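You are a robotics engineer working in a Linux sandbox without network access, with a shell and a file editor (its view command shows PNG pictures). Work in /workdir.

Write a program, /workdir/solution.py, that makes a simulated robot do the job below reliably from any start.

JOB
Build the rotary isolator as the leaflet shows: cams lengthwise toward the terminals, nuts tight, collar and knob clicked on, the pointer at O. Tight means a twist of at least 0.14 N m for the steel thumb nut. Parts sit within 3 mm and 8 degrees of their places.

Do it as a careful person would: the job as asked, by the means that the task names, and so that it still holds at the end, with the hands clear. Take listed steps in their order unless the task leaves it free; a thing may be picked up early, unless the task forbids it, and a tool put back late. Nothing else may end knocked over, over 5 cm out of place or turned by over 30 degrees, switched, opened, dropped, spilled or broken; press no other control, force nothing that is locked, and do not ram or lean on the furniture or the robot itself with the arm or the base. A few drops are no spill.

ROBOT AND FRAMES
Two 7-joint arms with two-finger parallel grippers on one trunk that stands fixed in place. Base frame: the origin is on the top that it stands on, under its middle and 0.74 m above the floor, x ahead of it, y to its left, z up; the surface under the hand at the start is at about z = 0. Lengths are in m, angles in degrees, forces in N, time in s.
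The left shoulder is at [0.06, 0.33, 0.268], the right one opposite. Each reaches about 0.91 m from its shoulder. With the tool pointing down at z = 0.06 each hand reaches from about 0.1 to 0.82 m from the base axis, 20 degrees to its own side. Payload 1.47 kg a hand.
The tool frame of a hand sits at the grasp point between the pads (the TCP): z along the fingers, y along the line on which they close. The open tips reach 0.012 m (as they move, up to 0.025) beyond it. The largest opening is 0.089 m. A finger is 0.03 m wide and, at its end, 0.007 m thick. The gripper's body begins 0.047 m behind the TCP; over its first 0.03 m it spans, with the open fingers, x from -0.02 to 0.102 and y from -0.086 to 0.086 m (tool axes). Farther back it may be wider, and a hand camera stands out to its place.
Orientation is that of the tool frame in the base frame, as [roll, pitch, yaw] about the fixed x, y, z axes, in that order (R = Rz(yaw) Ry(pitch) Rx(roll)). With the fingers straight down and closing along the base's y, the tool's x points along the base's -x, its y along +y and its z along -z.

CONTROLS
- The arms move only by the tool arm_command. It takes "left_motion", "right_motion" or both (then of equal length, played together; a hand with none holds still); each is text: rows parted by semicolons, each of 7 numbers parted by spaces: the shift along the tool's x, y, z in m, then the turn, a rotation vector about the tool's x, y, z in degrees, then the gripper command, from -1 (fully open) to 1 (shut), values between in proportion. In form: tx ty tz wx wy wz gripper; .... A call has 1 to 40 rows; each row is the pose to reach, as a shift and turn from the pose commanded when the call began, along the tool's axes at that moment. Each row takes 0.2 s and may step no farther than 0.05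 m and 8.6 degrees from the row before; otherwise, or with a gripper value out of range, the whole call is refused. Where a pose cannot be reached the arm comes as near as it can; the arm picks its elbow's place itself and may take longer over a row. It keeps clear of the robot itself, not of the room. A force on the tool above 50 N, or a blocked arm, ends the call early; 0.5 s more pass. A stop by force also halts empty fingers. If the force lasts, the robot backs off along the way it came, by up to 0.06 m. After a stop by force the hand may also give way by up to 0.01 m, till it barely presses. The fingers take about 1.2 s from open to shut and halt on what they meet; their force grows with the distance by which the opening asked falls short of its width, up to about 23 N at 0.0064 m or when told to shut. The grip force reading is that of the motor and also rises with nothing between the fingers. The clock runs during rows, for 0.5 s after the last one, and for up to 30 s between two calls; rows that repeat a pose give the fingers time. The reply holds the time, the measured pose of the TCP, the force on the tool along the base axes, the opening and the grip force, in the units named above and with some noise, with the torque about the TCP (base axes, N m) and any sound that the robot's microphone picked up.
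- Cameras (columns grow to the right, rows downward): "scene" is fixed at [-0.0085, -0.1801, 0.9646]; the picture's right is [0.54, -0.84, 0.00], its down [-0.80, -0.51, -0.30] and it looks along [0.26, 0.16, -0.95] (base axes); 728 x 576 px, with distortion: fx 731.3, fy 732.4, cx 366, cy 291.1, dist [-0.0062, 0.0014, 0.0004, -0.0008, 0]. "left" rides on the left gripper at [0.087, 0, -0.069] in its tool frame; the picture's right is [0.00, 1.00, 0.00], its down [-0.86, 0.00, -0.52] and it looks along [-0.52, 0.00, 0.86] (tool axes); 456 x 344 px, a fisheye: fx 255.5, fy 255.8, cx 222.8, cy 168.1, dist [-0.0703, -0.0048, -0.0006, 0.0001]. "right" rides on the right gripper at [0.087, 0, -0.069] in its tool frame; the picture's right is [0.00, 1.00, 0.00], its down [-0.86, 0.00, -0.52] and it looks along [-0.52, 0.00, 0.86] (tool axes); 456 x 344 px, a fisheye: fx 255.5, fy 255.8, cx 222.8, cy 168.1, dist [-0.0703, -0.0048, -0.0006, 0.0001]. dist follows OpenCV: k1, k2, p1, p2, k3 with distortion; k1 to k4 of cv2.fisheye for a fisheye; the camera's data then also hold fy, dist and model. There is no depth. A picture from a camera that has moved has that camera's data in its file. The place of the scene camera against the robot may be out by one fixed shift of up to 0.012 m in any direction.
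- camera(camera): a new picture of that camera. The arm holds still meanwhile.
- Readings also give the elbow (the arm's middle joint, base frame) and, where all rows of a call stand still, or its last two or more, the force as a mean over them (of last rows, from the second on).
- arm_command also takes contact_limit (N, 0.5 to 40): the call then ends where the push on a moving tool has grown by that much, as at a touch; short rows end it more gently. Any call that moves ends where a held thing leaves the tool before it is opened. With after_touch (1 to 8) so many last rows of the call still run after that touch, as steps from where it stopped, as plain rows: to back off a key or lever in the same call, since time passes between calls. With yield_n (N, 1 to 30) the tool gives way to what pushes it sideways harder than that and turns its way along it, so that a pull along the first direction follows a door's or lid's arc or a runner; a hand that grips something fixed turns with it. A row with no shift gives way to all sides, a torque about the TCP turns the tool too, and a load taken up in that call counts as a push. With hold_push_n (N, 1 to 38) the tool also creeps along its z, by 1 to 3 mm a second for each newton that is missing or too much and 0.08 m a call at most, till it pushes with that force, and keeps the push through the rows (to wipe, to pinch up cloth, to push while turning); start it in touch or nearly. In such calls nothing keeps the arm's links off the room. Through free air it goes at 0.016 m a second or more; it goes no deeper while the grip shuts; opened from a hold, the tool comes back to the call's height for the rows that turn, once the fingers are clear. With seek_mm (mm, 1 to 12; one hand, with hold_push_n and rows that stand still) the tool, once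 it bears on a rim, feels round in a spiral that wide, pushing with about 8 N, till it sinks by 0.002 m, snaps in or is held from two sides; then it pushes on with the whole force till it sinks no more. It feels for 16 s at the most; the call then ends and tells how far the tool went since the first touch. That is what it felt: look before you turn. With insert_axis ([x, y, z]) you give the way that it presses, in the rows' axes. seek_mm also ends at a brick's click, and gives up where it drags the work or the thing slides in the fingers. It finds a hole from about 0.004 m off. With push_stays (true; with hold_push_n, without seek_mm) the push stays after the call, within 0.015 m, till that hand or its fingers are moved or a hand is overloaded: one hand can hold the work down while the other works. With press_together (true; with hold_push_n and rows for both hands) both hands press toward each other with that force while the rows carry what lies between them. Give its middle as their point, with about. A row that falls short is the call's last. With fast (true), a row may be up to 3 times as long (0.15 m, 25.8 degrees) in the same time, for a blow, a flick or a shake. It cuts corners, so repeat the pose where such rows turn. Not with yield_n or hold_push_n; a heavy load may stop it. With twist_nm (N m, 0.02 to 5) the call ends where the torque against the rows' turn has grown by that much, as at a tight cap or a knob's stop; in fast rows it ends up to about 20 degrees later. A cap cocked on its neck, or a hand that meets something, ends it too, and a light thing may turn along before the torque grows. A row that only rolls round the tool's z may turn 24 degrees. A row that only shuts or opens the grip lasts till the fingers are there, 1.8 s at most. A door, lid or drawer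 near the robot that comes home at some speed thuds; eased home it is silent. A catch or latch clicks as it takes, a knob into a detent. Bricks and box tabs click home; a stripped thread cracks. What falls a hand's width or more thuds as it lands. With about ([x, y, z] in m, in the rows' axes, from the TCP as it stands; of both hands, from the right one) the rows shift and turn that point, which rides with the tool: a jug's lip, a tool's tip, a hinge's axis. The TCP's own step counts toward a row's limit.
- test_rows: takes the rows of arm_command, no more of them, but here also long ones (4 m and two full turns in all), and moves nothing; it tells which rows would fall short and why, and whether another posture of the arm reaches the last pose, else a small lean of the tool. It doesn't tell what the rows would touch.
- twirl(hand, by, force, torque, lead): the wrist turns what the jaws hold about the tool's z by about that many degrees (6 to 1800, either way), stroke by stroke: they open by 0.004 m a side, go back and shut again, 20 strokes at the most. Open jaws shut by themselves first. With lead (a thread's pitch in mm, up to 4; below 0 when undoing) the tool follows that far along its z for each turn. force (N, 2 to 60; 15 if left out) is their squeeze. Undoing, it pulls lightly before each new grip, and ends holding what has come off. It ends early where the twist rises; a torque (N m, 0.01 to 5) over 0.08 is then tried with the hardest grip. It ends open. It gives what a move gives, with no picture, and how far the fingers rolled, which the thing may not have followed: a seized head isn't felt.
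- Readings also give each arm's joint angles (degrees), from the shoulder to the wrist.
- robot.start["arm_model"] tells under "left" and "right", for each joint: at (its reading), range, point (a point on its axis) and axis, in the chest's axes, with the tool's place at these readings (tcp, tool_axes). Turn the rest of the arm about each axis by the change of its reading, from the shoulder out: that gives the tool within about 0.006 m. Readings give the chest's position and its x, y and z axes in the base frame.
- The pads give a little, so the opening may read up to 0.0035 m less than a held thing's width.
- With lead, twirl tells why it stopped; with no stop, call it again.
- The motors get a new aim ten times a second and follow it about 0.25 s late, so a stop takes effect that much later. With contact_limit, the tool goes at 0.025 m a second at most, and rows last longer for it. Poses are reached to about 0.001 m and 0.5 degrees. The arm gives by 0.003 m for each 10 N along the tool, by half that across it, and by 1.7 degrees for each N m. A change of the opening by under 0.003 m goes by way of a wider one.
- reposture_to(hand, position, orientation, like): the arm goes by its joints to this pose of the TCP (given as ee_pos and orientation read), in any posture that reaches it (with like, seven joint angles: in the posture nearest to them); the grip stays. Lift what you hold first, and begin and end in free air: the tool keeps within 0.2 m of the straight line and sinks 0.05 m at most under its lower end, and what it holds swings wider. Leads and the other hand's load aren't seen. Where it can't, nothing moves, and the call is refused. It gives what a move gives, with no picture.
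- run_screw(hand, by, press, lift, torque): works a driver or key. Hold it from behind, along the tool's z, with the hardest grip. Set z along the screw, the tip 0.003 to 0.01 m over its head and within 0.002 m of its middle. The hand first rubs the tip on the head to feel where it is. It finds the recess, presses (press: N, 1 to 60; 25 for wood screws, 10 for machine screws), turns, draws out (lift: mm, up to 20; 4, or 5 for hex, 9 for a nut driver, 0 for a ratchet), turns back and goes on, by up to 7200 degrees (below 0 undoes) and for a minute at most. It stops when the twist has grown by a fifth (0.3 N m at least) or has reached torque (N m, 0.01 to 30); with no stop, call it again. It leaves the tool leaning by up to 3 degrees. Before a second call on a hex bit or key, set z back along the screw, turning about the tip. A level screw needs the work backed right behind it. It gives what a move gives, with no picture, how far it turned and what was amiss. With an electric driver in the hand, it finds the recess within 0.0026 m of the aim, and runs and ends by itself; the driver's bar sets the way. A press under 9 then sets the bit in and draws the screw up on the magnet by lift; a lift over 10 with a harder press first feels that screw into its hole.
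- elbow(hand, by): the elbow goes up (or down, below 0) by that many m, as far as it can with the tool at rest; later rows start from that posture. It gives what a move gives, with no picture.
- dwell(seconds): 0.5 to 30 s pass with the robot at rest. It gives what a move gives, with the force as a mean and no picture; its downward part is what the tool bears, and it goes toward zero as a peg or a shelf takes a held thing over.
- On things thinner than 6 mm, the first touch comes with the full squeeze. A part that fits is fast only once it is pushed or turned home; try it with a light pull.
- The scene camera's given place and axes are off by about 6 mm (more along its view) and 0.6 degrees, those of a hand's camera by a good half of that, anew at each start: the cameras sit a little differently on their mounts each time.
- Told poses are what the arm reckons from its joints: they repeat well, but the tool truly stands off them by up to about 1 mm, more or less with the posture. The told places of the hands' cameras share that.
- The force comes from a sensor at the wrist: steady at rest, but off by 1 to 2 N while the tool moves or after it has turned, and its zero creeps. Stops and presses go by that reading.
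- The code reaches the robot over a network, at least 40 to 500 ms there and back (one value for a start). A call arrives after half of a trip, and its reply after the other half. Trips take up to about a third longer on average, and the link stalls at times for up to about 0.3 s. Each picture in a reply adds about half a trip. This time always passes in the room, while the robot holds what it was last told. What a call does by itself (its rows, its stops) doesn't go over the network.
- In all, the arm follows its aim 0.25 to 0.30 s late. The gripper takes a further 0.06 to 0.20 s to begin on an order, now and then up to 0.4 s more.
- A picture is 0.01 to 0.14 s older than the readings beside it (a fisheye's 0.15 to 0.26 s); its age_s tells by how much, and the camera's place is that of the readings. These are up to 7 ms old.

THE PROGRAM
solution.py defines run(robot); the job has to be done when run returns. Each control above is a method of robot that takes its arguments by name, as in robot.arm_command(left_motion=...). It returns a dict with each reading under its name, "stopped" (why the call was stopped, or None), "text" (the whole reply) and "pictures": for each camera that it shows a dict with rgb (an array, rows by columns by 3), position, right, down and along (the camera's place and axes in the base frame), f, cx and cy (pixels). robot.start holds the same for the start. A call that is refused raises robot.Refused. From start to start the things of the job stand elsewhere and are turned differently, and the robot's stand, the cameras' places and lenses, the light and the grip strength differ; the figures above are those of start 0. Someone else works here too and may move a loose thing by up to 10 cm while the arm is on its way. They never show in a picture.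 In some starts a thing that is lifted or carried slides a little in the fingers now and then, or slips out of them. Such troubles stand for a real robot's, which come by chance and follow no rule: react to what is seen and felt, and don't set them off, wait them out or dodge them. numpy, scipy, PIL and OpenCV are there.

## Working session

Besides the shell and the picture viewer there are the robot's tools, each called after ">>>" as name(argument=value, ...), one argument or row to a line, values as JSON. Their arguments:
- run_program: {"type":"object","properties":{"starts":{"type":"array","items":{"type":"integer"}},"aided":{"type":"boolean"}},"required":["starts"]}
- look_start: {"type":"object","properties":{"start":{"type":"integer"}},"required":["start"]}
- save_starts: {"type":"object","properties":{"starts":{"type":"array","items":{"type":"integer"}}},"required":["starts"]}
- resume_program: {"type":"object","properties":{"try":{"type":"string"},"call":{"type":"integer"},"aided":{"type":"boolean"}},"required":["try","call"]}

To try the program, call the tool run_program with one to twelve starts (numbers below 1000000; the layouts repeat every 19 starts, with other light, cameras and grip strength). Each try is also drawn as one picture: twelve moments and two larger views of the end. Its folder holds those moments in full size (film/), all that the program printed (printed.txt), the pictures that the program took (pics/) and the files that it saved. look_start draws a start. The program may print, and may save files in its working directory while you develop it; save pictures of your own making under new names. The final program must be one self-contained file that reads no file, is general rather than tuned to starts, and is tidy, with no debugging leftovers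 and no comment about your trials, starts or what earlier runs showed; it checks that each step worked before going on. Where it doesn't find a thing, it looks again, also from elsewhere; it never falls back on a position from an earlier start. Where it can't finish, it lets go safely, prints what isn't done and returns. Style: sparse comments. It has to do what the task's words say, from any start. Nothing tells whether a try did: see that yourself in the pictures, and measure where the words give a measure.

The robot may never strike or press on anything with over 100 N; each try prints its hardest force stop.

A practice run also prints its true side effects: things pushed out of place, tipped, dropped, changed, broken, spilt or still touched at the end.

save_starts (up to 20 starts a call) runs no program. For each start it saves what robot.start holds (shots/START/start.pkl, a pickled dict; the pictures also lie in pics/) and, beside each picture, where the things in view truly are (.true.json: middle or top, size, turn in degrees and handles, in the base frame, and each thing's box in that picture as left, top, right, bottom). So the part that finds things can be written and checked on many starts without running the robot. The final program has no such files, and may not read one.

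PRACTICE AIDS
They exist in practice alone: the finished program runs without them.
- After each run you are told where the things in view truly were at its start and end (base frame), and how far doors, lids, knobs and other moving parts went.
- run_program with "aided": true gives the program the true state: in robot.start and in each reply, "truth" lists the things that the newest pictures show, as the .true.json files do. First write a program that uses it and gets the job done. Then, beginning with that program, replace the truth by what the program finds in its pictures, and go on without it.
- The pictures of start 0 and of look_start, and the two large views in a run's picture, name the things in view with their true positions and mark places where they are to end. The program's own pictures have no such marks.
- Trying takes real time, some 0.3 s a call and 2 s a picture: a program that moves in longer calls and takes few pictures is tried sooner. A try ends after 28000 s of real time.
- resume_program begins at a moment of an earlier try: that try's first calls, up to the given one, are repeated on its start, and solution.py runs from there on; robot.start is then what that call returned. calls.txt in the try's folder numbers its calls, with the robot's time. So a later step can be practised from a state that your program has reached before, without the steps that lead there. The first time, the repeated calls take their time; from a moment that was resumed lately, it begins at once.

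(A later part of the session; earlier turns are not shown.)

```bash
cd /workdir/dev; cat c_view.py d_parts.py d_find.py
```

```text
# ---------------------------------------------------------------- pictures

def lookup(image, pixels):
    column, row = (np.clip(np.int32(pixels[..., i] + 0.5), 0, image.shape[1 - i] - 1) for i in (0, 1))
    return image[row, column]


def camera_on_tool(picture, tool_at, tool_axes):
    """The given place (m) and rotation vector (rad) of a hand's camera in its tool frame."""
    axes = tool_axes.T @ np.array([picture["right"], picture["down"], picture["along"]], float).T
    return np.r_[(picture["position"] - tool_at) @ tool_axes, Rotation.from_matrix(axes).as_rotvec()]


class View:
    """A hand camera's picture; `mount` is where the camera sits on the tool."""

    def __init__(self, picture, tool_at, tool_axes, gap, mount):
        self.lens = picture
        self.tool_at, self.tool_axes, self.gap = tool_at, tool_axes, gap
        self.rgb = cv2.GaussianBlur(np.float32(picture["rgb"]), (0, 0), 0.6)
        self.remount(mount)
        hues = chroma(self.rgb[::4, ::4]).reshape(-1, 2)
        hues = hues[(np.abs(hues[:, 1]) < 0.3) & (self.rgb[::4, ::4, 1].ravel() > 40)]
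        self.mat = np.median(hues[hues[:, 0] > np.percentile(hues[:, 0], 90) - 0.08], axis=0)

    def foreign(self, colours):
        """0 for the colour of the mat, 1 for any other."""
        away = np.linalg.norm((chroma(colours) - self.mat) * [1, 0.35], axis=-1)
        return np.clip((away - 0.06) / 0.07, 0, 1)

    def remount(self, mount):
        self.eye = self.tool_at + self.tool_axes @ mount[:3]
        self.axes = self.tool_axes @ Rotation.from_rotvec(mount[3:]).as_matrix()

    def project(self, points):
        q = (points - self.eye) @ self.axes
        off_axis = np.hypot(q[..., 0], q[..., 1]) + 1e-12
        angle = np.minimum(np.arctan2(off_axis, q[..., 2]), 1.5)
        scale = angle * np.polyval([*self.lens["dist"][3::-1], 1], angle ** 2) / off_axis
        return np.stack([self.lens["cx"] + self.lens["f"] * scale * q[..., 0],
                         self.lens["cy"] + self.lens["fy"] * scale * q[..., 1]], axis=-1)

    def ground(self):
        """Where each pixel's ray meets the mat."""
        rows, columns = np.indices(self.rgb.shape[:2])
        x, y = (columns - self.lens["cx"]) / self.lens["f"], (rows - self.lens["cy"]) / self.lens["fy"]
        radius, angles = np.hypot(x, y) + 1e-9, np.linspace(0, 1.3, 100)
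        angle = np.interp(radius, angles * np.polyval([*self.lens["dist"][3::-1], 1], angles ** 2), angles)
        rays = np.dstack([x, y, radius / np.tan(angle)]) @ self.axes.T
        return self.eye - rays * self.eye[2] / np.minimum(rays[..., 2:], -0.01)

    def sample(self, pixels):
        grid = np.float32(pixels).reshape(len(pixels), -1, 2)
        colours = cv2.remap(self.rgb, grid, None, cv2.INTER_CUBIC, borderMode=cv2.BORDER_REPLICATE)
        return colours.reshape(*pixels.shape[:-1], 3)

    def shows(self, points):
        """Which points lie in the picture and are not behind the hand itself."""
        pixels = self.project(points)
        rows, columns = self.rgb.shape[:2]
        seen = ((pixels > 4) & (pixels < [columns - 5, rows - 5])).all(axis=-1)
        seen &= np.hypot(pixels[..., 0] - self.lens["cx"], pixels[..., 1] - self.lens["cy"]) < 0.87 * self.lens["f"]
        p = (points - self.tool_at) @ self.tool_axes
        eye = (self.eye - self.tool_at) @ self.tool_axes
        tip, pad = finger_reach(self.gap), self.gap / 2
        blocks = [((-0.045, -0.1, -0.2), (0.045, 0.1, -0.042))]
        for half, near, far, end in ((0.0165, 0.0003, 0.009, 0.001), (0.0165, 0.0003, 0.015, -0.008),
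                                     (0.018, -0.002, 0.021, -0.037), (0.018, 0.0, 0.045, -0.048)):
            blocks += [((-half, pad + near, -0.1), (half, pad + far, tip + end)),
                       ((-half, -pad - far, -0.1), (half, -pad - near, tip + end))]
        step = 1 / (p - eye + 1e-12)
        for low, high in blocks:
            a, b = (low - eye) * step, (high - eye) * step
            enter, leave = np.minimum(a, b).max(axis=-1), np.maximum(a, b).min(axis=-1)
            seen &= ~((enter < leave) & (enter < 1) & (leave > 0))
        return seen

    def visible(self, shape, pose, points, others=()):
        world = placed(points, pose)
        seen = self.shows(world)
        for blocker, where in ((shape, pose), *others):
            seen &= ~blocker.hides(world, where, self.eye)
        return seen

    def edges(self, points, tangents, reach):
        """The strongest colour step within `reach` pixels across each edge point."""
        pixels = self.project(points)
        side = self.project(points + 0.1 * MM * tangents) - pixels
        side /= np.linalg.norm(side, axis=1, keepdims=True) + 1e-12
        across = side[:, ::-1] * [1, -1]
        s = np.arange(-reach - 1, reach + 1.01, 0.25)
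        line = pixels[:, None] + s[:, None] * across[:, None]
        profile = sum(self.sample(line + k * side[:, None]) for k in (-1, 0, 1)) / 3
        steps = profile[:, 4:] - profile[:, :-4]
        steps = np.hypot(np.linalg.norm(steps, axis=2), steps @ [-1.0, 2.0, -1.0])
        steps /= np.sqrt(np.maximum(profile[:, 2:-2].mean(axis=2), 0) / 100 + 0.1)
        s = s[3:-3]
        before, here, after = steps[:, :-2], steps[:, 1:-1], steps[:, 2:]
        peaks = here * ((here >= before) & (here > after)) * np.exp(-0.5 * (s / reach) ** 2)
        row, best = np.arange(len(points)), peaks.argmax(axis=1)
        a, b, c = before[row, best], here[row, best], after[row, best]
        offset = s[best] + 0.25 * np.clip(0.5 * (a - c) / np.minimum(a - 2 * b + c, -1e-6), -1, 1)
        weight = np.clip((b - 4) / 12, 0, 1) * (peaks[row, best] > 0)
        return pixels + offset[:, None] * across, across, weight


def fit(shape, views, pose, slack, reaches=(4, 2.5, 1.5), others=(), mount=None):
    """Moves a pose (and a camera mount, in place) till the shape's edges lie on those seen.

    `slack` is how far each of the pose's six numbers is expected to be off; 0 holds it.
    Returns the pose and the share of its visible edges that were found.
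    """
    slack = np.array([*slack, *([5 * MM] * 3 + [0.01] * 3 if mount is not None else [])], float)
    if not (shape.period or shape.marks):
        slack[3] = 0
    start = np.array([*pose, *(mount if mount is not None else [])], float)
    free = np.flatnonzero(slack)
    found = []

    def unpack(change):
        state = start.copy()
        state[free] += change * slack[free]
        if mount is not None:
            for view in views:
                view.remount(state[6:])
        return state

    def misses(change):
        at = unpack(change)[:6]
        return np.concatenate([((view.project(placed(shape.points[seen], at)) - target) * across).sum(axis=1)
                               for view, seen, target, across, _ in found])

    change = np.zeros(len(free))
    for reach in reaches:
        at, found = unpack(change)[:6], []
        for view in views:
            seen = view.visible(shape, at, shape.points, others)
            if seen.sum() >= 8:
                tangents = shape.tangents[seen] @ turn(*at[3:]).T
                found.append((view, seen, *view.edges(placed(shape.points[seen], at), tangents, reach)))
        if not found:
            return start[:6], 0.0
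        worth = np.concatenate([shape.worth[seen] for _, seen, *_ in found])
        strength = np.concatenate([entry[4] for entry in found])
        for _ in range(4):
            miss = misses(change)
            slope = np.array([(misses(change + 1e-4 * e) - miss) / 1e-4 for e in np.eye(len(free))]).T
            w = worth * strength / (1 + (miss / (0.3 * reach)) ** 2) ** 2
            change -= np.linalg.solve(slope.T @ (slope * w[:, None]) + np.eye(len(free)), slope.T @ (w * miss) + change)
    hits = np.exp(-0.5 * (misses(change) / 0.6) ** 2) * np.minimum(1, 2 * strength)
    state = unpack(change)
    if mount is not None:
        mount[:] = state[6:]
    return state[:6], float(hits @ worth / max(worth.sum(), 0.25 * shape.worth.sum()))


# ---------------------------------------------------------------- the kit

STUD_SPAN = 38
SPINDLE_FOOT = 4 * MM
CROSS = mirrored([(46.8, 5), (42.7, 9.3), (27, 13), (27, 24), (24, 27)])
STUD_HOLES = [oval(6, at=(x, 0)) for x in (-STUD_SPAN, STUD_SPAN)]
STUDS = [Slab(oval(8, at=(x, 0)), 20, 79, edges="") for x in (-STUD_SPAN, STUD_SPAN)]

BASE = Shape([Slab(box(129, 83.5), 0, 3.5, edges="top"), Slab(CROSS, 3.5, 20, [oval(21)]), *STUDS], 180)
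STAND = Shape([Slab(box(36, 36), 0, 21.5)], 90)
SPINDLE = Shape([Slab(box(7.7, 7.7), 0, 84)], 90)
SPINDLE_IN_STAND = Shape([STAND.face, Slab(box(7.7, 7.7), 21.5, 88, edges="top")], 90)
CAM = Shape([Slab(oval(18.5, 27), 0, 14.3, [box(7.7, 7.7)])], 180)
WAFER = Shape([Slab(CROSS, 0, 14, [oval(30.7), *STUD_HOLES])], 180)
PLATE = Shape([Slab(CROSS, 0, 8, [oval(16.2), *STUD_HOLES], edges="top")], 180)
BUSH = Shape([Slab(oval(22), 8, 15, [oval(11.3)], edges="top"), Slab(oval(16), 0, 8, [oval(11.3)], edges="")], 0)
NUT = Shape([Slab(oval(22.2), 4.5, 14, [oval(5.3)], edges="top"), Slab(oval(13), 0, 4.5, [oval(5.3)], edges="")], 0)
COLLAR = Shape([Slab(mirrored([(26, 26.5), (24.5, 28)]), 0, 9.3, [oval(21.8)]),
                Slab(oval(50), 9.3, 21.3, [oval(44)], edges="top")], 180,
               marks=([(0, 23.5, 21.3), (23.5, 0, 21.3)], (-1, 0, 0)))
KNOB = Shape([Slab(oval(43), 0, 11.3),
              Slab([(6.6, -19.5), (6.6, 10.6), (0, 21), (-6.6, 10.6), (-6.6, -19.5)], 11.3, 30.8, edges="top"),
              Slab(box(7.7, 7.7), 0, 5, edges="")], 0,
             marks=([(-2, 11, 30.8), (2, 11, 30.8), (0, 15, 30.8)], (0, 0.5, 0.5)))

ANY, NEUTRAL = (-9, 9), (-0.35, 0.35)


class Kind:
    """A kind of part: its colour against the mat, and how it is gripped.

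    A grip is (x, y, direction along the pads, width) on the part, in mm, with the tips `tips` mm
    above its underside. The first grip is the one to fit it with; the others only serve to fetch it.
    """

    def __init__(self, name, shape, match, light=ANY, green=ANY, warm=NEUTRAL, patchy=9, tips=5, grips=()):
        self.name, self.shape, self.match = name, shape, match
        self.body = SPINDLE if shape is SPINDLE_IN_STAND else shape
        self.colour = np.array([light, green, warm, (0, patchy)])
        self.tips, self.grips = tips * MM, grips

    def has_hue(self, hues):
        low, high = (self.colour[1:3] if self.body is self.shape else np.array([ANY, NEUTRAL])).T
        return ((low - 0.1 < hues) & (hues < high + 0.1)).all(axis=-1)

    def has_colour(self, colour):
        return bool(((self.colour[:, 0] <= colour) & (colour <= self.colour[:, 1])).all())


CROSS_GRIPS = [(0, 0, 0, 54), (10, 0, 0, 54), (-10, 0, 0, 54), (0, 31, 90, 54), (0, -31, 90, 54)]
KINDS = {kind.name: kind for kind in (
    Kind("base", BASE, 0.6),
    Kind("spindle", SPINDLE_IN_STAND, 0.5, green=(-0.25, 0), warm=(0.4, 1), tips=50, grips=[(0, 0, 0, 8)]),
    Kind("cam", CAM, 0.72, light=(0.2, 9), grips=[(0, 0, 90, 18.5), (0, 0, 0, 27), (0, 0, 50, 23), (0, 0, 130, 23)]),
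    Kind("brown wafer", WAFER, 0.55, green=(-0.4, -0.08), warm=(0.4, 1.15), grips=CROSS_GRIPS),
    Kind("black wafer", WAFER, 0.55, light=(-9, -0.2), grips=CROSS_GRIPS),
    Kind("grey wafer", WAFER, 0.55, light=(-0.2, 9), grips=CROSS_GRIPS),
    Kind("top plate", PLATE, 0.6, patchy=0.25, tips=2, grips=CROSS_GRIPS),
    Kind("bush", BUSH, 0.72, green=(-0.12, 0.5), warm=(0.35, 2.5), tips=8.5, grips=[(0, 0, 0, 22)]),
    Kind("nut", NUT, 0.72, patchy=0.2, grips=[(0, 0, 0, 22)]),
    Kind("collar", COLLAR, 0.45, green=(-0.35, 0.5), warm=(0.5, 9), tips=3, grips=[(0, 0, 0, 56), (0, 0, 90, 52)]),
    Kind("knob", KNOB, 0.45, green=(-9, -0.42), warm=(0.6, 9), tips=15, grips=[(0, -2, 90, 13)]))}


# ---------------------------------------------------------------- finding things

def chroma(colours):
    """Greenness and warmth, which shadows leave alone."""
    r, g, b = np.moveaxis(np.log(np.maximum(colours, 0) + 8), -1, 0)
    return np.stack([g - (r + b) / 2, r - b], axis=-1)


class Overhead:
    """A picture redrawn as seen from straight above."""
    STEP, LEVEL, HALF = 1.5 * MM, 13 * MM, 50

    def __init__(self, view, centre, reach):
        self.view = view
        a = np.arange(-reach, reach, self.STEP)
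        self.grid = np.stack(np.broadcast_arrays(centre[0] + a[:, None], centre[1] + a, self.LEVEL), axis=-1)
        self.seen = view.shows(self.grid)
        self.seen &= np.linalg.norm(self.grid - view.eye, axis=2) < 1.9 * view.eye[2]
        colours = view.sample(view.project(self.grid))
        self.foreign = np.float32(view.foreign(colours))
        layers = np.dstack([np.log(np.maximum(colours.mean(axis=2), 0) + 20), 0.7 * self.foreign])
        dx, dy = np.gradient(layers, axis=(0, 1))
        inner = cv2.erode(np.uint8(self.seen), np.ones((3, 3)))
        norm = inner / ((dx * dx + dy * dy).sum(axis=2) + 0.005)
        self.fields = cv2.GaussianBlur(np.float32(np.dstack([
            (dy * dy - dx * dx).sum(axis=2) * norm, -2 * (dx * dy).sum(axis=2) * norm,
            (self.foreign - 0.5) * self.seen])), (0, 0), 0.7)

    def template(self, slab, yaw):
        half = int((np.linalg.norm(slab.loops[0], axis=1).max() + 10 * MM) / self.STEP)
        spin = turn(yaw)[:2, :2]
        depth = slab.inside(np.moveaxis(np.mgrid[-half:half + 1, -half:half + 1], 0, -1) * self.STEP @ spin)
        inner, outer = depth > MM, (depth < -4 * MM) & (depth > -9 * MM)
        kernel = np.zeros((*depth.shape, 3), np.float32)
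        kernel[..., 2] = 0.5 * (inner / inner.sum() - outer / outer.sum())
        points, sides = (np.vstack(v) @ spin.T for v in zip(*(along(loop, MM) for loop in slab.loops)))
        doubled = np.c_[sides[:, 0] ** 2 - sides[:, 1] ** 2, 2 * sides[:, 0] * sides[:, 1], np.zeros(len(sides))]
        np.add.at(kernel, tuple(np.rint(points / self.STEP).astype(int).T + half), 0.7 * doubled / len(points))
        return kernel, half

    def candidates(self, shape, least):
        """The likeliest poses of a shape that lies flat, and how well it matches there."""
        yaws = np.arange(0, shape.period, 10) if shape.period else [0]
        scores = []
        for yaw in yaws:
            kernel, half = self.template(shape.face, yaw)
            padded = cv2.copyMakeBorder(self.fields, half, half, half, half, cv2.BORDER_CONSTANT)
            scores.append(cv2.matchTemplate(padded, kernel, cv2.TM_CCORR))
        best, poses = np.max(scores, axis=0), []
        for _ in range(8):
            cell = np.unravel_index(best.argmax(), best.shape)
            if best[cell] < least:
                break
            ray = self.grid[cell] - self.view.eye
            spot = self.view.eye + ray * (shape.face.top - self.view.eye[2]) / ray[2]
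            poses.append((np.array([*spot[:2], 0, yaws[np.argmax([s[cell] for s in scores])], 0, 0]), best[cell]))
            best[np.linalg.norm(self.grid - self.grid[cell], axis=2) < shape.radius] = 0
        return poses


def tint(view, shape, pose):
    """The face's brightness, greenness, warmth and patchiness; NaN unless it lies in plain view on the mat."""
    face = shape.face_points[view.visible(shape, pose, shape.face_points)]
    ring = placed(np.c_[oval(2 * shape.radius + 14 * MM), np.zeros(48)], pose)
    ring = ring[view.shows(ring) & ~shape.hides(ring, pose, view.eye)]
    if len(face) < 10 or len(ring) < 16 or view.shows(placed(shape.points, pose)).mean() < 0.85:
        return np.full(4, np.nan)
    colours = view.sample(view.project(placed(face, pose)))
    colour = np.median(colours, axis=0)
    patchy = np.percentile(np.linalg.norm(chroma(colours) - chroma(colour), axis=1), 96)
    around = view.sample(view.project(ring))
    mat = around[view.foreign(around) < 0.5]
    if len(mat) < 0.45 * len(around):
        return np.full(4, np.nan)
    light = np.log((colour.mean() + 8) / (np.median(mat.mean(axis=1)) + 8))
    return np.array([light, *(chroma(colour) - view.mat), patchy])


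def mark_strength(view, shape, pose):
    marks, weights = shape.marks
    spots = placed(np.array(marks) * MM, pose)
    strength = np.log(view.sample(view.project(spots)).clip(0) + 8) @ weights
    return strength.mean() if view.shows(spots).all() else -9.0


FLAT = (5 * MM, 5 * MM, 0, 8, 0, 0)


def refine(view, shape, pose):
    """Fits a candidate; on glossy marked parts its outline may be that of the foot or of the top."""
    if not shape.marks:
        return fit(shape, [view], pose, FLAT)
    fits = []
    for drop in (0.0, 0.5 * shape.face.top, shape.face.top):
        spot = pose[:2] + (pose[:2] - view.eye[:2]) * drop / (view.eye[2] - shape.face.top)
        turned = [np.array([*spot, 0, pose[3] + by, 0, 0]) for by in range(0, 360, 90 if shape.period else 12)]
        fits += [fit(shape, [view], p, FLAT) for p in sorted(turned, key=lambda p: -mark_strength(view, shape, p))[:2]]
    return max(fits, key=lambda found: found[1] + 0.5 * mark_strength(view, shape, found[0]))


def fit_with_mount(shape, views, rough, mount):
    """Finds a shape and corrects the camera's mount; a shift of the mount shows as a miss that turns with the hand."""
    singles = [max((fit(shape, [view], pose, FLAT) for pose, _ in Overhead(view, rough, 0.11).candidates(shape, -9)[:2]),
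                   key=lambda found: found[1])[0] for view in views]
    design = np.vstack([np.c_[np.eye(2), -view.tool_axes[:2, :2]] for view in views])
    x, y, *shift = np.linalg.lstsq(design, np.concatenate([pose[:2] for pose in singles]), rcond=None)[0]
    mount[:2] += shift
    return fit(shape, views, [x, y, *rough[2:]], (0.01, 0.01, 0, 3, 0, 0), (8, 5, 3, 2, 1.5, 1.5), mount=mount)


class Thing:
    def __init__(self, kind, pose, quality):
        self.kind, self.shape, self.pose, self.quality = kind, kind.shape, pose, quality

    def overlaps(self, other):
        return any(a.shape.covers(b.pose[:3], a.pose, 5 * MM) for a, b in ((self, other), (other, self)))


def recognise(overhead, kinds):
    view, found = overhead.view, []
    for shape in dict.fromkeys(kind.shape for kind in kinds):
        alike = [kind for kind in kinds if kind.shape is shape]
        for rough, match in overhead.candidates(shape, alike[0].match):
            if any(kind.has_colour(tint(view, shape, rough)) for kind in alike):
                pose, score = refine(view, shape, rough)
                colour = tint(view, shape, pose)
                found += [Thing(kind, pose, match + score) for kind in alike
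                          if score > 0.42 and kind.has_colour(colour)]
    things = []
    for thing in sorted(found, key=lambda t: -t.quality - 20 * t.shape.radius * (t.shape.radius > 20 * MM)):
        if not any(thing.overlaps(other) for other in things):
            things.append(thing)
    return things


# The robot's own mast and the bracket at its foot.
MAST = np.vstack([np.mgrid[-0.1:0.071:0.01, -0.03:0.031:0.01, 0.12:0.13].reshape(3, -1).T,
                  np.c_[oval(0.05), np.full(48, 0.3)]])


class Bench:
    """What lies where: loose things, fixed ones, and where bare mat has been seen."""
    CELL = 4 * MM

    def __init__(self):
        self.loose, self.fixed, self.last_place = [], [], {}
        self.cells = np.moveaxis(np.mgrid[-0.12:0.72:self.CELL, -0.64:0.64:self.CELL, 0:1], 0, -1)[:, :, 0]
        self.bare = np.zeros(self.cells.shape[:2], bool)

    def scan(self, view, centre, reach, kinds):
        near = view.shows(self.cells) & (np.linalg.norm(self.cells - view.eye, axis=2) < 2.3 * view.eye[2])
        self.bare |= near & (view.foreign(view.sample(view.project(self.cells))) < 0.3)
        self.loose = [thing for thing in self.loose if not self.has_gone(thing, view)]
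        for new in recognise(Overhead(view, centre, reach), kinds):
            spot = new.pose[None, :3] + new.shape.face.top * UP
            if any(shape.covers(spot, pose, 0)[0] or shape.hides(spot, pose, view.eye)[0] for shape, pose in self.fixed):
                continue
            rivals = [old for old in self.loose if old.overlaps(new)]
            if all(old.kind is new.kind or old.quality < new.quality + 0.1 for old in rivals):
                self.loose = [old for old in self.loose if old not in rivals] + [new]
                self.last_place[new.kind] = new.pose

    @staticmethod
    def has_gone(thing, view):
        face = placed(thing.shape.face_points, thing.pose)
        plain = view.shows(face).all() and distance(thing.pose, view.eye) < 1.2 * view.eye[2]
        return plain and view.foreign(view.sample(view.project(face))).mean() < 0.25

    def best(self, kind):
        return max((thing for thing in self.loose if thing.kind is kind), key=lambda t: t.quality, default=None)

    def known(self):
        return self.fixed + [(thing.shape, thing.pose) for thing in self.loose]

    def sketch(self, view, ground):
        """The pixels that known things account for: all that they cover, and their edges."""
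        areas = np.uint8(~lookup(self.bare, (ground[..., 1::-1] - self.cells[0, 0, 1::-1]) / self.CELL))
        lines = np.zeros_like(areas)
        for shape, pose in self.known():
            for slab in shape.slabs:
                loop = along(slab.loops[0], 4 * MM)[0]
                corners = np.vstack([np.c_[loop, np.full(len(loop), z)] for z in (slab.foot, slab.top)])
                cv2.fillConvexPoly(areas, cv2.convexHull(np.int32(view.project(placed(corners, pose)))), 1)
            rims = shape.points[view.visible(shape, pose, shape.points, self.fixed)]
            for pixel in np.int32(view.project(placed(rims, pose)) + 0.5).tolist():
                cv2.circle(lines, pixel, 2, 1, -1)
        return cv2.dilate(areas, np.ones((7, 7))) > 0, lines > 0

    def obstacles(self, but=None):
        """Points on everything but one thing; whatever is unknown is taken to rise steeply from its rim."""
        known, unknown = self.known(), ~self.bare
        for shape, pose in known:
            unknown &= ~shape.covers(self.cells, pose, 12 * MM)
        inward = self.CELL * cv2.distanceTransform(np.uint8(unknown), cv2.DIST_L2, 3)[unknown]
        rest = np.c_[self.cells[unknown][:, :2], 5 * MM + 1.9 * inward][inward < 0.09]
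        hulls = [placed(shape.hull, pose) for shape, pose in known if not (but and pose is but.pose)]
        return np.vstack([MAST, rest, *hulls])
```

```bash
cd /workdir/dev; cat d_tumble.py z_debug.py h3.py t20.py
```

```text
# ---------------------------------------------------------------- parts that have tumbled

def sphere(count):
    z, a = np.linspace(-1, 1, 2 * count + 1)[1::2], np.arange(count) * np.pi * (3 - np.sqrt(5))
    return np.c_[np.sqrt(1 - z * z) * np.cos(a), np.sqrt(1 - z * z) * np.sin(a), z]


def some(rows, count):
    return rows[np.linspace(0, len(rows) - 1, count).astype(int)]


def posed(points, places, turns):
    return points @ turns.transpose(0, 2, 1) + places[:, None]


class Solid:
    """How a shape looks from every side: points on its edges and in its silhouette, measured from its middle."""
    SIDES = sphere(240)

    def __init__(self, shape):
        self.shape, self.middle = shape, shape.height / 2 * UP
        rims = np.vstack([np.c_[p, np.full(len(p), z), t, np.zeros(len(p))] for slab in shape.slabs
                          for loop in slab.loops for p, t in [along(loop, MM)] for z in (slab.foot, slab.top)])
        self.hull = rims[:, :3] - self.middle
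        self.radius = np.linalg.norm(self.hull, axis=1).max()
        cloud = np.mgrid[-1:1:61j, -1:1:61j, -1:1:61j].reshape(3, -1).T * self.radius
        self.core = some(cloud[np.any([slab.contains(cloud + self.middle, MM) for slab in shape.slabs], axis=0)], 61)
        self.edges, self.patches, sizes = [], [], []
        for side in self.SIDES:
            edges = np.vstack([rims, self.flanks(side)])
            edges = edges[~self.march(edges[:, :3], side, 0.4 * MM)[1].any(axis=1)]
            across = np.linalg.svd(side[None])[2][1:] * self.radius
            grid = np.mgrid[-1:1:34j, -1:1:34j].reshape(2, -1).T @ across + self.middle + side * self.radius
            steps, inside = self.march(grid, -side, 0)
            patch = steps[np.arange(len(grid)), inside.argmax(axis=1)][inside.any(axis=1)]
            self.edges.append(some(edges, 120) - [*self.middle, 0, 0, 0])
            self.patches.append(some(patch, 60) - self.middle)
            sizes.append((len(edges), len(patch)))
        self.edges, self.patches = np.float32(self.edges), np.float32(self.patches)
        self.sizes = sizes / np.mean(sizes, axis=0)
        self.area = np.mean(sizes, axis=0)[1] * (2 * self.radius / 33) ** 2

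    def flanks(self, side):
        """The upright lines at which the slabs' walls turn out of sight."""
        lines = []
        for slab in self.shape.slabs:
            loop = slab.loops[0]
            facing = (np.roll(loop, -1, axis=0) - loop) @ [side[1], -side[0]] > 0
            step = MM / max(np.hypot(*side[:2]), 0.1)
            lines += [(*corner, z, *UP) for corner in loop[facing != np.roll(facing, 1)]
                      for z in np.arange(slab.foot + step / 2, slab.top, step)]
        return np.reshape(lines, (-1, 6))

    def march(self, points, direction, depth):
        steps = points[:, None] + np.arange(MM, 2 * self.radius, 1.2 * MM)[:, None] * direction
        return steps, np.any([slab.contains(steps, depth) for slab in self.shape.slabs], axis=0)


class Clues:
    """What a picture tells of a missing part: how edges run, and which pixels speak for it (+1) or against (-1)."""

    def __init__(self, view, kind, bench):
        self.view, self.ground = view, view.ground()
        self.shown = view.shows(self.ground)
        foreign = np.float32(view.foreign(view.rgb))
        areas, lines = bench.sketch(view, self.ground)
        new = kind.has_hue(chroma(view.rgb) - view.mat) & ~areas
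        # Steel mirrors the mat, but darker.
        light, mat = view.rgb[..., 1], np.float32((1 - foreign) * self.shown)
        usual = cv2.blur(light * mat, (91, 91)) / (cv2.blur(mat, (91, 91)) + 1e-3)
        self.votes = np.float32(self.shown * foreign * new - mat * np.clip((light / (usual + 1) - 0.65) / 0.25, 0, 1))
        dy, dx = np.gradient(np.dstack([0.6 * np.log(view.rgb + 15), 0.35 * foreign]), axis=(0, 1))
        tensor = np.float32(np.dstack([(dy * dy - dx * dx).sum(axis=2), -2 * (dx * dy).sum(axis=2),
                                       (dx * dx + dy * dy).sum(axis=2)]) * (self.shown & ~lines)[..., None])
        wide = cv2.GaussianBlur(tensor, (0, 0), 1.8)
        self.coarse = wide[..., :2] / (wide[..., 2:] + 0.0015)
        self.fine = tensor[..., :2] / (0.5 * tensor[..., 2:] + 0.8 * wide[..., 2:] + 0.002)

    def spots(self, solid, near):
        """Where something of about the right size and colour has turned up, likeliest first."""
        eye, found = self.view.eye, []
        blots = cv2.morphologyEx(np.uint8(self.votes > 0.6), cv2.MORPH_OPEN, np.ones((3, 3)))
        _, _, sizes, centres = cv2.connectedComponentsWithStats(blots)
        for pixels, ground in zip(sizes[1:, cv2.CC_STAT_AREA], lookup(self.ground, centres[1:])):
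            spot = ground + (eye - ground) * 10 * MM / eye[2]
            share = pixels * (np.linalg.norm(spot - eye) / self.view.lens["f"]) ** 2 / solid.area
            if 0.15 < share < 3 and distance(spot, eye) < 1.3 * eye[2]:
                found.append((abs(np.log(share)) + 4 * distance(spot, near), spot))
        return [spot for _, spot in sorted(found, key=lambda entry: entry[0])]

    def score(self, solid, places, turns, sharp):
        """How well each of many poses explains the picture."""
        side = (np.einsum("ni,nij->nj", self.view.eye - places, turns) @ solid.SIDES.T).argmax(axis=1)
        every = 1 if sharp else 4
        edges = solid.edges[:, ::every][side]
        pixels = self.view.project(posed(edges[..., :3], places, turns))
        a, b = np.moveaxis(self.view.project(posed(edges[..., :3] + MM * edges[..., 3:], places, turns)) - pixels, -1, 0)
        field = lookup(self.fine if sharp else self.coarse, pixels)
        agree = (field[..., 0] * (a * a - b * b) + field[..., 1] * 2 * a * b) / (a * a + b * b + 0.01)
        votes = lookup(self.votes, self.view.project(posed(solid.patches[:, ::every][side], places, turns)))
        return (agree.mean(axis=1) - 0.15) * solid.sizes[side, 0] + 0.4 * votes.mean(axis=1) * solid.sizes[side, 1]


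class Floor:
    """The heights of the known things round a spot, on which a part may have come to rest."""

    def __init__(self, bench, spot):
        self.corner = spot[:2] - 200 * MM
        cells = np.moveaxis(np.mgrid[0:400, 0:400, 0:1], 0, -1)[:, :, 0] * MM + [*self.corner, 0]
        heights = np.zeros((400, 400), np.float32)
        for shape, pose in bench.known():
            local = (cells - pose[:3]) @ turn(*pose[3:])
            for slab in shape.slabs:
                heights = np.maximum(heights, np.float32((slab.inside(local) > 0) * (pose[2] + slab.top)))
        self.heights, self.around = heights, cv2.dilate(heights, np.ones((7, 7)))

    def above(self, heights, points):
        return points[..., 2] - lookup(heights, (points[..., 1::-1] - self.corner[::-1]) / MM)

    def clear(self, places, eye):
        """Whether the line of sight to each place is free."""
        sight = places[:, None] + np.linspace(0.04, 0.45, 12)[:, None] * (eye - places)[:, None]
        return (self.above(self.heights, sight) > 0).mean(axis=1) > 0.9

    def oddness(self, solid, places, turns):
        """A penalty for poses that sink into the mat or into things, or that float."""
        lowest = places[:, 2] + (turns[:, 2] @ solid.hull.T).min(axis=1)
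        afloat = np.minimum(lowest, self.above(self.around, posed(some(solid.hull, 90), places, turns)).min(axis=1))
        sunk = (self.above(self.heights, posed(solid.core, places, turns)) < 0).mean(axis=1)
        return sunk + 60 * np.maximum(-lowest - 0.7 * MM, 0) + np.clip(30 * (afloat - 0.7 * MM), 0, 0.15)


def locate(solid, clues, floor, spot, spread):
    """Searches all places and attitudes near a spot; returns the best middle, turn and score."""
    random = np.random.default_rng(0)

    def rate(places, turns, sharp):
        seen = np.array([floor.clear(places, c.view.eye) & lookup(c.shown, c.view.project(places)) for c in clues])
        total = (seen * [clue.score(solid, places, turns, sharp) for clue in clues]).sum(axis=0)
        return total / np.maximum(seen.sum(axis=0), 2) - floor.oddness(solid, places, turns)

    # Attitudes in which the part lies low are tried more often.
    attitudes = Rotation.from_quat(random.normal(size=(40000, 4))).as_matrix()
    depths = -(attitudes[:, 2] @ solid.hull.T).min(axis=1)
    odds = np.exp(-depths / (3 * MM))
    odds = 0.7 * odds / odds.sum() + 0.3 / len(odds)
    found = []
    for _ in range(int(8 + (spread / (10 * MM)) ** 2)):
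        chosen = random.choice(len(odds), 8000, p=odds)
        turns, places = attitudes[chosen], np.c_[spot[:2] + random.uniform(-spread, spread, (8000, 2)), depths[chosen]]
        places[:, 2] += np.maximum(0, MM - floor.above(floor.heights, posed(solid.core, places, turns)).min(axis=1))
        found.append((places, turns, rate(places, turns, False)))
    places, turns, scores = (np.concatenate(column) for column in zip(*found))
    for keep, tries, stride, sharp in ([(1200, 8, 2.5, False)] * 4 + [(500, 12, 1.3, False)] * 4
                                       + [(250, 12, 1.0, True)] * 5 + [(25, 60, 0.6, True)] * 6):
        order = np.argsort(-scores)[:20000]
        cells = np.rint(np.c_[places / (0.3 * solid.radius), 3 * turns[:, :, 2]])[order]
        best = order[np.sort(np.unique(cells, axis=0, return_index=True)[1])[:keep]]
        steps = random.normal(size=(len(best), tries, 6)) * stride * MM * random.uniform(0.2, 1.2, (len(best), tries, 1))
        steps[:, 0] = 0
        nudges = Rotation.from_rotvec(steps[..., 3:].reshape(-1, 3) * 1.3 / solid.radius).as_matrix()
        places = (places[best, None] + steps[..., :3]).reshape(-1, 3)
        turns = nudges @ np.repeat(turns[best], tries, axis=0)
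        scores = rate(places, turns, sharp)
        best = scores.reshape(-1, tries).argmax(axis=1) + np.arange(len(best)) * tries
        places, turns, scores = places[best], turns[best], scores[best]
    return places[scores.argmax()], turns[scores.argmax()], scores.max()




# ======== development instrumentation
import pickle as _pk, traceback as _tb, sys as _sys, time as _time
np.set_printoptions(suppress=True, precision=1, linewidth=200)
LOG, SNAPS, OUT = [], [], []
ST = dict(n=0, t=0.0, truth=None, job=None, tag='', n0=0)
_print = print
def P(*a): OUT.append(' '.join(map(str, ('[%d %.0f]' % (ST['n'] + ST['n0'], ST['t']), *a))))
def print(*a): P('PRINT', *a); _print(*a)
class Spy:
    def __init__(self, robot): self._r = robot; self.start = robot.start; self.Refused = robot.Refused
    def __getattr__(self, name):
        def f(**k):
            try: r = getattr(self._r, name)(**k)
            except self._r.Refused as e:
                P('REFUSED', name, str(e)[:200]); raise
            finally: ST['n'] += 1
            ST['t'] = r.get('time_s', ST['t'])
            if r.get('truth'): ST['truth'] = r['truth']
            if name != 'test_rows':
                extra = [l for l in r['text'].split('\n') if l.strip() and not any(l.startswith(p) for p in ('time_s', 'left_', 'right_', 'chest', 'stopped')) and 'joints allow' not in l]
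                opts = {a: round(float(b), 3) for a, b in k.items() if a in ('contact_limit', 'by', 'torque', 'twist_nm')}
                if name != 'camera' and (extra or r.get('stopped') or name == 'twirl' or 'twist_nm' in k):
                    h = k.get('hand') or ('left' if 'left_motion' in k else 'right')
                    hold = ST['job'].hold if ST['job'] else None
                    if 'left the tool' in (r.get('stopped') or ''): ST['drop'] = ST['n']
                    P(name[:5], opts, 'at', np.array(r[h + '_ee_pos']) * 1000, ('part z %.1f' % (1000 * (r[h + '_ee_pos'][2] - hold.offset[2] - hold.slide)) if hold else ''), 'F', r[h + '_ft_force'], 'gap', r[h + '_finger_gap'], 'J7', r[h + '_joint angles'][6], 'Tz', r[h + '_torque'][2], '|', (r.get('stopped') or '-').replace('the force on the tool changed by as much as was asked', 'TOUCH').replace('the commanded pose now lies on the row\'s line, as far along as the tool got', 'line').replace('the twist at the wrist rose to the torque asked for', 'TORQUE'), '|', ' / '.join(extra)[:300])
            return r
        return f
_look0 = Arm.look
def _look(self):
    v = _look0(self)
    j = ST['job']; h = j.hold
    LOG.append(dict(tag=_sys._getframe(1).f_code.co_name, step=len(STEPS) - len(j.wanted), arm=self.name, pic=v.lens, at=self.at, axes=self.axes, gap=self.gap, mount=self.mount.copy(), truth=ST['truth'], t=ST['t'], n=ST['n'] + ST['n0'],
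                    hold=h.pose() if h else None, v=2, base=j.base.get(self)))
    if ST['n'] - ST.get('drop', -99) < 8: P('AFTER DROP', _true(j.wanted[0], np.r_[self.at[:2], 0]))
    return v
Arm.look = _look
def _true(name, pose):
    T = [t for t in ST['truth'] or [] if name.split()[0] in t['name'] and name.split()[-1] in t['name']]
    if not T: return ''
    t = min(T, key=lambda t: np.linalg.norm(np.subtract(t['centre'], pose[:3])))
    return 'truth %s z%s yaw %s tilt %s' % (np.array(t['centre'][:2]) * 1000, t.get('foot_top_z'), t.get('yaw'), t.get('tilt'))
def _wrap(cls, name, after=None, before=None):
    f = getattr(cls, name)
    def g(self, *a, **k):
        if before: before(self, *a, **k)
        r = f(self, *a, **k)
        if after: after(self, r, *a, **k)
        return r
    setattr(cls, name, g)
def _pp(p): return '%s %s' % (np.array(p[:3]) * 1000, np.array(p[3:]).round(1))
def _shape_name(shape): return next(n for n, v in globals().items() if v is shape)
def _snap(s, *a):
    b = s.bench
    SNAPS.append(_pk.dumps(dict(n=ST['n'] + ST['n0'], wanted=list(s.wanted), base={a.name: p for a, p in s.base.items()},
        arms={a.name: {k: v for k, v in vars(a).items() if k != 'robot' and k != 'reply'} for a in s.arms}, replies={a.name: {k: v for k, v in a.reply.items() if k not in ('pictures', 'truth')} for a in s.arms},
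        loose=[(t.kind.name, t.pose, t.quality) for t in b.loose], fixed=[(_shape_name(sh), p) for sh, p in b.fixed],
        last={k.name: p for k, p in b.last_place.items()}, bare=np.packbits(b.bare))))
    P('======== step', len(STEPS) - len(s.wanted), a[0])
_wrap(Job, 'fit_part', None, _snap)
_wrap(Job, 'calibrate', lambda s, r, arm, rough: P('base', arm.name, _pp(r), 'mount', arm.mount * 1000))
_wrap(Job, 'survey', lambda s, r: P('loose', '; '.join('%s %.0f,%.0f,%.0f q%.2f' % (t.kind.name, *(t.pose[:2] * 1000), t.pose[3], t.quality) for t in s.bench.loose)))
_wrap(Job, 'plan', lambda s, g, t, ref: P('plan', t.kind.name, g.arm.name, g.grip, 'lean', g.lean, _pp(g.station(t.pose)), 'room %.0f' % (1000 * room(g.station(t.pose), g.opening, s.bench.obstacles(but=t))), 'FETCH' * g.fetch))
_wrap(Job, 'grab', lambda s, g, t, gr: g or P('GRAB FAILED', t.kind.name, 'z %.0f' % (1000 * gr.arm.at[2]), _pp(t.pose), _true(t.kind.name, t.pose)))
_wrap(Job, 'take', lambda s, r, g, t, p: P('take', t.kind.name, _pp(p), 'gap', g.arm.gap, 'offset', s.hold.offset * 1000, _true(t.kind.name, p)))
_wrap(Job, 'view_from', None, lambda s, arm, l: len(s.base) > 1 and P('SEARCH', arm.name, l))
_wrap(Job, 'release', None, lambda s, arm, *a: s.hold and P('release', s.hold.kind.name, _pp(s.hold.pose()), 'F', arm.force))
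_wrap(Hold, 'watch', lambda s, r, *a: P('watch', r, 'slide %.1f' % (1000 * s.slide), 'z %.1f' % (1000 * s.pose()[2]), _true(s.kind.name, s.pose())))
_wrap(Halted, '__init__', None, lambda s, *a: P('HALTED', a))
_fit = fit
def fit(shape, views, pose, *a, **k):
    r = _fit(shape, views, pose, *a, **k)
    who = _sys._getframe(1).f_code.co_name
    if who in ('is_seated', 'fit_with_mount', 'confirm', 'memorise') or who == 'watch' and a[0][0]:
        j = ST['job']
        P('fit', who, 'd', _pp(r[0] - pose), 'score %.2f' % r[1], ('expected ' + _pp(pose) + _true(j.wanted[0], pose)) if who != 'fit_with_mount' else '')
    return r
_init = Job.__init__
def _job_init(self, robot): ST['job'] = self; self.hold = None; _init(self, robot)
Job.__init__ = _job_init
_run = run
def run(robot):
    t0 = _time.time()
    try: _run(Spy(robot))
    except Exception: print(_tb.format_exc())
    finally:
        P('end; real %.0f s, %d pictures' % (_time.time() - t0, len(LOG)))
        _pk.dump(LOG, open('log.pkl', 'wb')); _pk.dump(SNAPS, open('snaps.pkl', 'wb')); open('out.txt', 'w').write('\n'.join(OUT) + '\n')

# ---- harness: let parts fall and photograph them
def truths(name): return [t for t in ST['truth'] or [] if name.split()[0] in t['name'] and name.split()[-1] in t['name']]
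def fall(job, rng, lean):
    hold = job.hold; arm = hold.arm
    stop = raised(hold.station(job.seat_for(0, 20)), job.travel_z())
    if lean:
        stop = raised(arm.here, 0.13); stop[3] = arm.outward(stop) + 75 * np.sign(arm.wrist(stop)); 
        if not arm.reaches([stop, station(stop, stop[3], lean=lean)], hold.gap): return fall(job, rng, 0)
        arm.go(stop, station(stop, stop[3], lean=lean), within=0.01); arm.grip(hold.gap + 0.02); at = arm.at.copy()
        arm.go(stop, within=0.01)
    else:
        steps = arm.trace([stop], 0.045, 8.0); steps += steps[-1:] * 3
        k = min(int(rng.integers(0, len(steps) - 3)), 30)
        key = arm.name + '_motion'
        text = ';'.join(([arm.motion(steps[:k], 0)[key]] if k else []) + [arm.motion(steps[k:k + 3], hold.gap + 0.03)[key]])
        arm.call('arm_command', **{key: text}); at = steps[min(k + 1, len(steps) - 1)][:3]
    job.hold = None
    arm.go(raised(arm.here, 0.19), opening=FULL_GAP, within=0.01)
    return at
def build(job):
    job.survey()
    rng = np.random.default_rng(int(1e6 * abs(job.arms[0].mount[0])))
    names = ['spindle', 'nut', 'bush', 'cam', 'knob', 'collar', 'nut', 'cam', rng.choice(['brown wafer', 'grey wafer', 'black wafer']), 'cam', 'top plate']
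    for name in names:
        for again in range(2):
            try:
                job.pick(KINDS[name]); arm = job.hold.arm; shape = job.hold.shape
                before = {tuple(t['centre']) for t in truths(name) if t['centre'][2] < 0.03}
                bare = np.packbits(job.bench.bare)
                known = [(_shape_name(s), p) for s, p in job.bench.fixed + [(t.shape, t.pose) for t in job.bench.loose]]
                at = fall(job, rng, -75 * again)
                v = arm.look(); LOG[-1].update(tag='lost', name=name, bare=bare, known=known, drop=at)
                T = [t for t in truths(name) if all(np.linalg.norm(np.subtract(t['centre'], b)) > 0.004 for b in before)]
                if not T: print('gone', name, at); break
                t = min(T, key=lambda t: distance(t['centre'], at)); c = np.array(t['centre']); LOG[-1].update(target=t)
                print('fell', name, 'lean' * again, 'd %.0f' % (1000 * distance(c, at)), 'base %.0f' % (1000 * distance(c, job.base[arm])), 'tilt', t['tilt'], t['foot_top_z'])
                flat = t['tilt'] < 2 and t['foot_top_z'][0] < 0.001
                if not flat or shape in (NUT, BUSH, CAM):
                    arm = job.use(min(job.arms, key=lambda a: -a.side * c[1] - 0.06 * (a is arm)))
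                    ob = job.bench.obstacles()
                    for tw in (-100, 0, 100):
                        h = arm.outward(c) + tw
                        stops = [station(c - 0.025 * unit(h), h, z) for z in (0.065, 0.09, 0.12, 0.145)]
                        stop = next((s for s in stops if room(s, FULL_GAP, ob) > 0.012 and s[2] > t['foot_top_z'][1] + 0.025), stops[-1])
                        if arm.reaches([raised(stop, TRAVEL_Z), stop], FULL_GAP):
                            arm.rise(); arm.go(raised(stop, TRAVEL_Z), stop, opening=FULL_GAP, within=0.01); arm.look()
                            t = min(truths(name) or [t], key=lambda t: distance(t['centre'], c))
                            LOG[-1].update(tag='inspect', name=name, target=t, known=known)
                    arm.rise()
                if not flat:
                    job.bench.loose = [x for x in job.bench.loose if distance(x.pose, t['centre']) > 0.015]
                    job.bench.fixed.append((shape if shape is not SPINDLE else WAFER, np.array([*t['centre'][:2], 0, t['yaw'], 0, 0])))
                    break
                job.scan(v, job.kinds())
            except Trouble as e:
                print('trouble', name, e); job.hold = None
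                for arm in job.arms: arm.rise()
                break
def _find(s, kind, f=Job.find):
    if kind.name != 'base' and not s.bench.best(kind): raise Trouble('none')
    return f(s, kind)
Job.find = _find
Job.build = build
from util import *
import sys,time
g={}; exec(src('a_head','b_shapes','c_view','d_parts','d_find','d_tumble'),g); globals().update(g)
np.set_printoptions(suppress=True,precision=1,linewidth=200)
C=pickle.load(open('cases.pkl','rb'))
SOL={}
def solid_of(shape):
    if shape not in SOL: SOL[shape]=Solid(shape)
    return SOL[shape]
def bench_of(c):
    b=Bench(); l=c['lost']; b.bare=np.unpackbits(l['bare'])[:b.bare.size].reshape(b.bare.shape)>0
    # earlier strays were entered as stand-ins: drop the spindle's
    b.fixed=[(g[n],p) for n,p in l['known'] if not (n=='WAFER' and not any('wafer' in t['name'] and distance(t['centre'],p)<.01 for v in [l]+c['views'] for t in v['truth']))]
    return b
def draw(view,solid,p,R,S=200):
    side=((view.eye-p)@R@solid.SIDES.T).argmax()
    uv=view.project(solid.edges[side][:,:3]@R.T+p); c=view.project(p[None])[0]
    half=int(1.6*solid.radius*255/np.linalg.norm(view.eye-p))+6; z=S/2/half
    M=np.array([[-z,0,S/2+z*c[0]],[0,-z,S/2+z*c[1]]])
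    im=cv2.warpAffine(np.ascontiguousarray(view.lens['rgb'][...,::-1]),M,(S,S),flags=cv2.INTER_CUBIC)
    for q in uv: cv2.circle(im,tuple(np.int32(16*(M@[*q,1]))),14,(255,255,0),-1,cv2.LINE_AA,4)
    return im
def one(i,spread=.02):
    c=C[i]; k=KINDS[c['name']]; t=c['t']; b=bench_of(c); t0=time.time()
    s=solid_of(k.body); t1=time.time()
    views=[mkview(g,l) for l in c['views']]; clues=[Clues(v,k,b) for v in views]
    spot=np.array(t['centre'])+[.008,-.008,0]
    p,R,sc=locate(s,clues,Floor(b,spot),spot,spread)
    tilt=np.degrees(np.arccos(R[2,2])); dt=abs(tilt-t['tilt'])
    if k.body in (CAM,PLATE,SPINDLE,WAFER): dt=min(dt,abs(180-tilt-t['tilt']))
    e=np.linalg.norm(p-t['centre'])*1000
    txt='%2d %-12s n%d true tilt %3d z%3.0f | tilt %3.0f err %s score %.2f  %s (%.0f+%.0f s)'%(i,c['name'],len(views),t['tilt'],t['centre'][2]*1000,tilt,(p-t['centre'])*1000,sc,'BAD' if e>4 or dt>15 else '',t1-t0,time.time()-t1)
    ims=[draw(v,s,p,R) for v in views]+[np.zeros((200,200,3),np.uint8)]*(3-len(views))
    cv2.putText(ims[0],'%d'%i,(3,16),0,.55,(0,255,255),1)
    return txt,ims,e>4 or dt>15
if __name__=='__main__':
    from multiprocessing import Pool
    ids=[int(a) for a in sys.argv[1:]] or sorted(range(len(C)),key=lambda i:C[i]['name'])
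    with Pool(2) as P: res=P.map(one,ids,chunksize=max(1,len(ids)//8))
    for r in res: print(r[0])
    bad=[im for r in res if r[2] or len(ids)<13 for im in r[1]]
    if bad: sheet(bad[:63],9,S=200)
```

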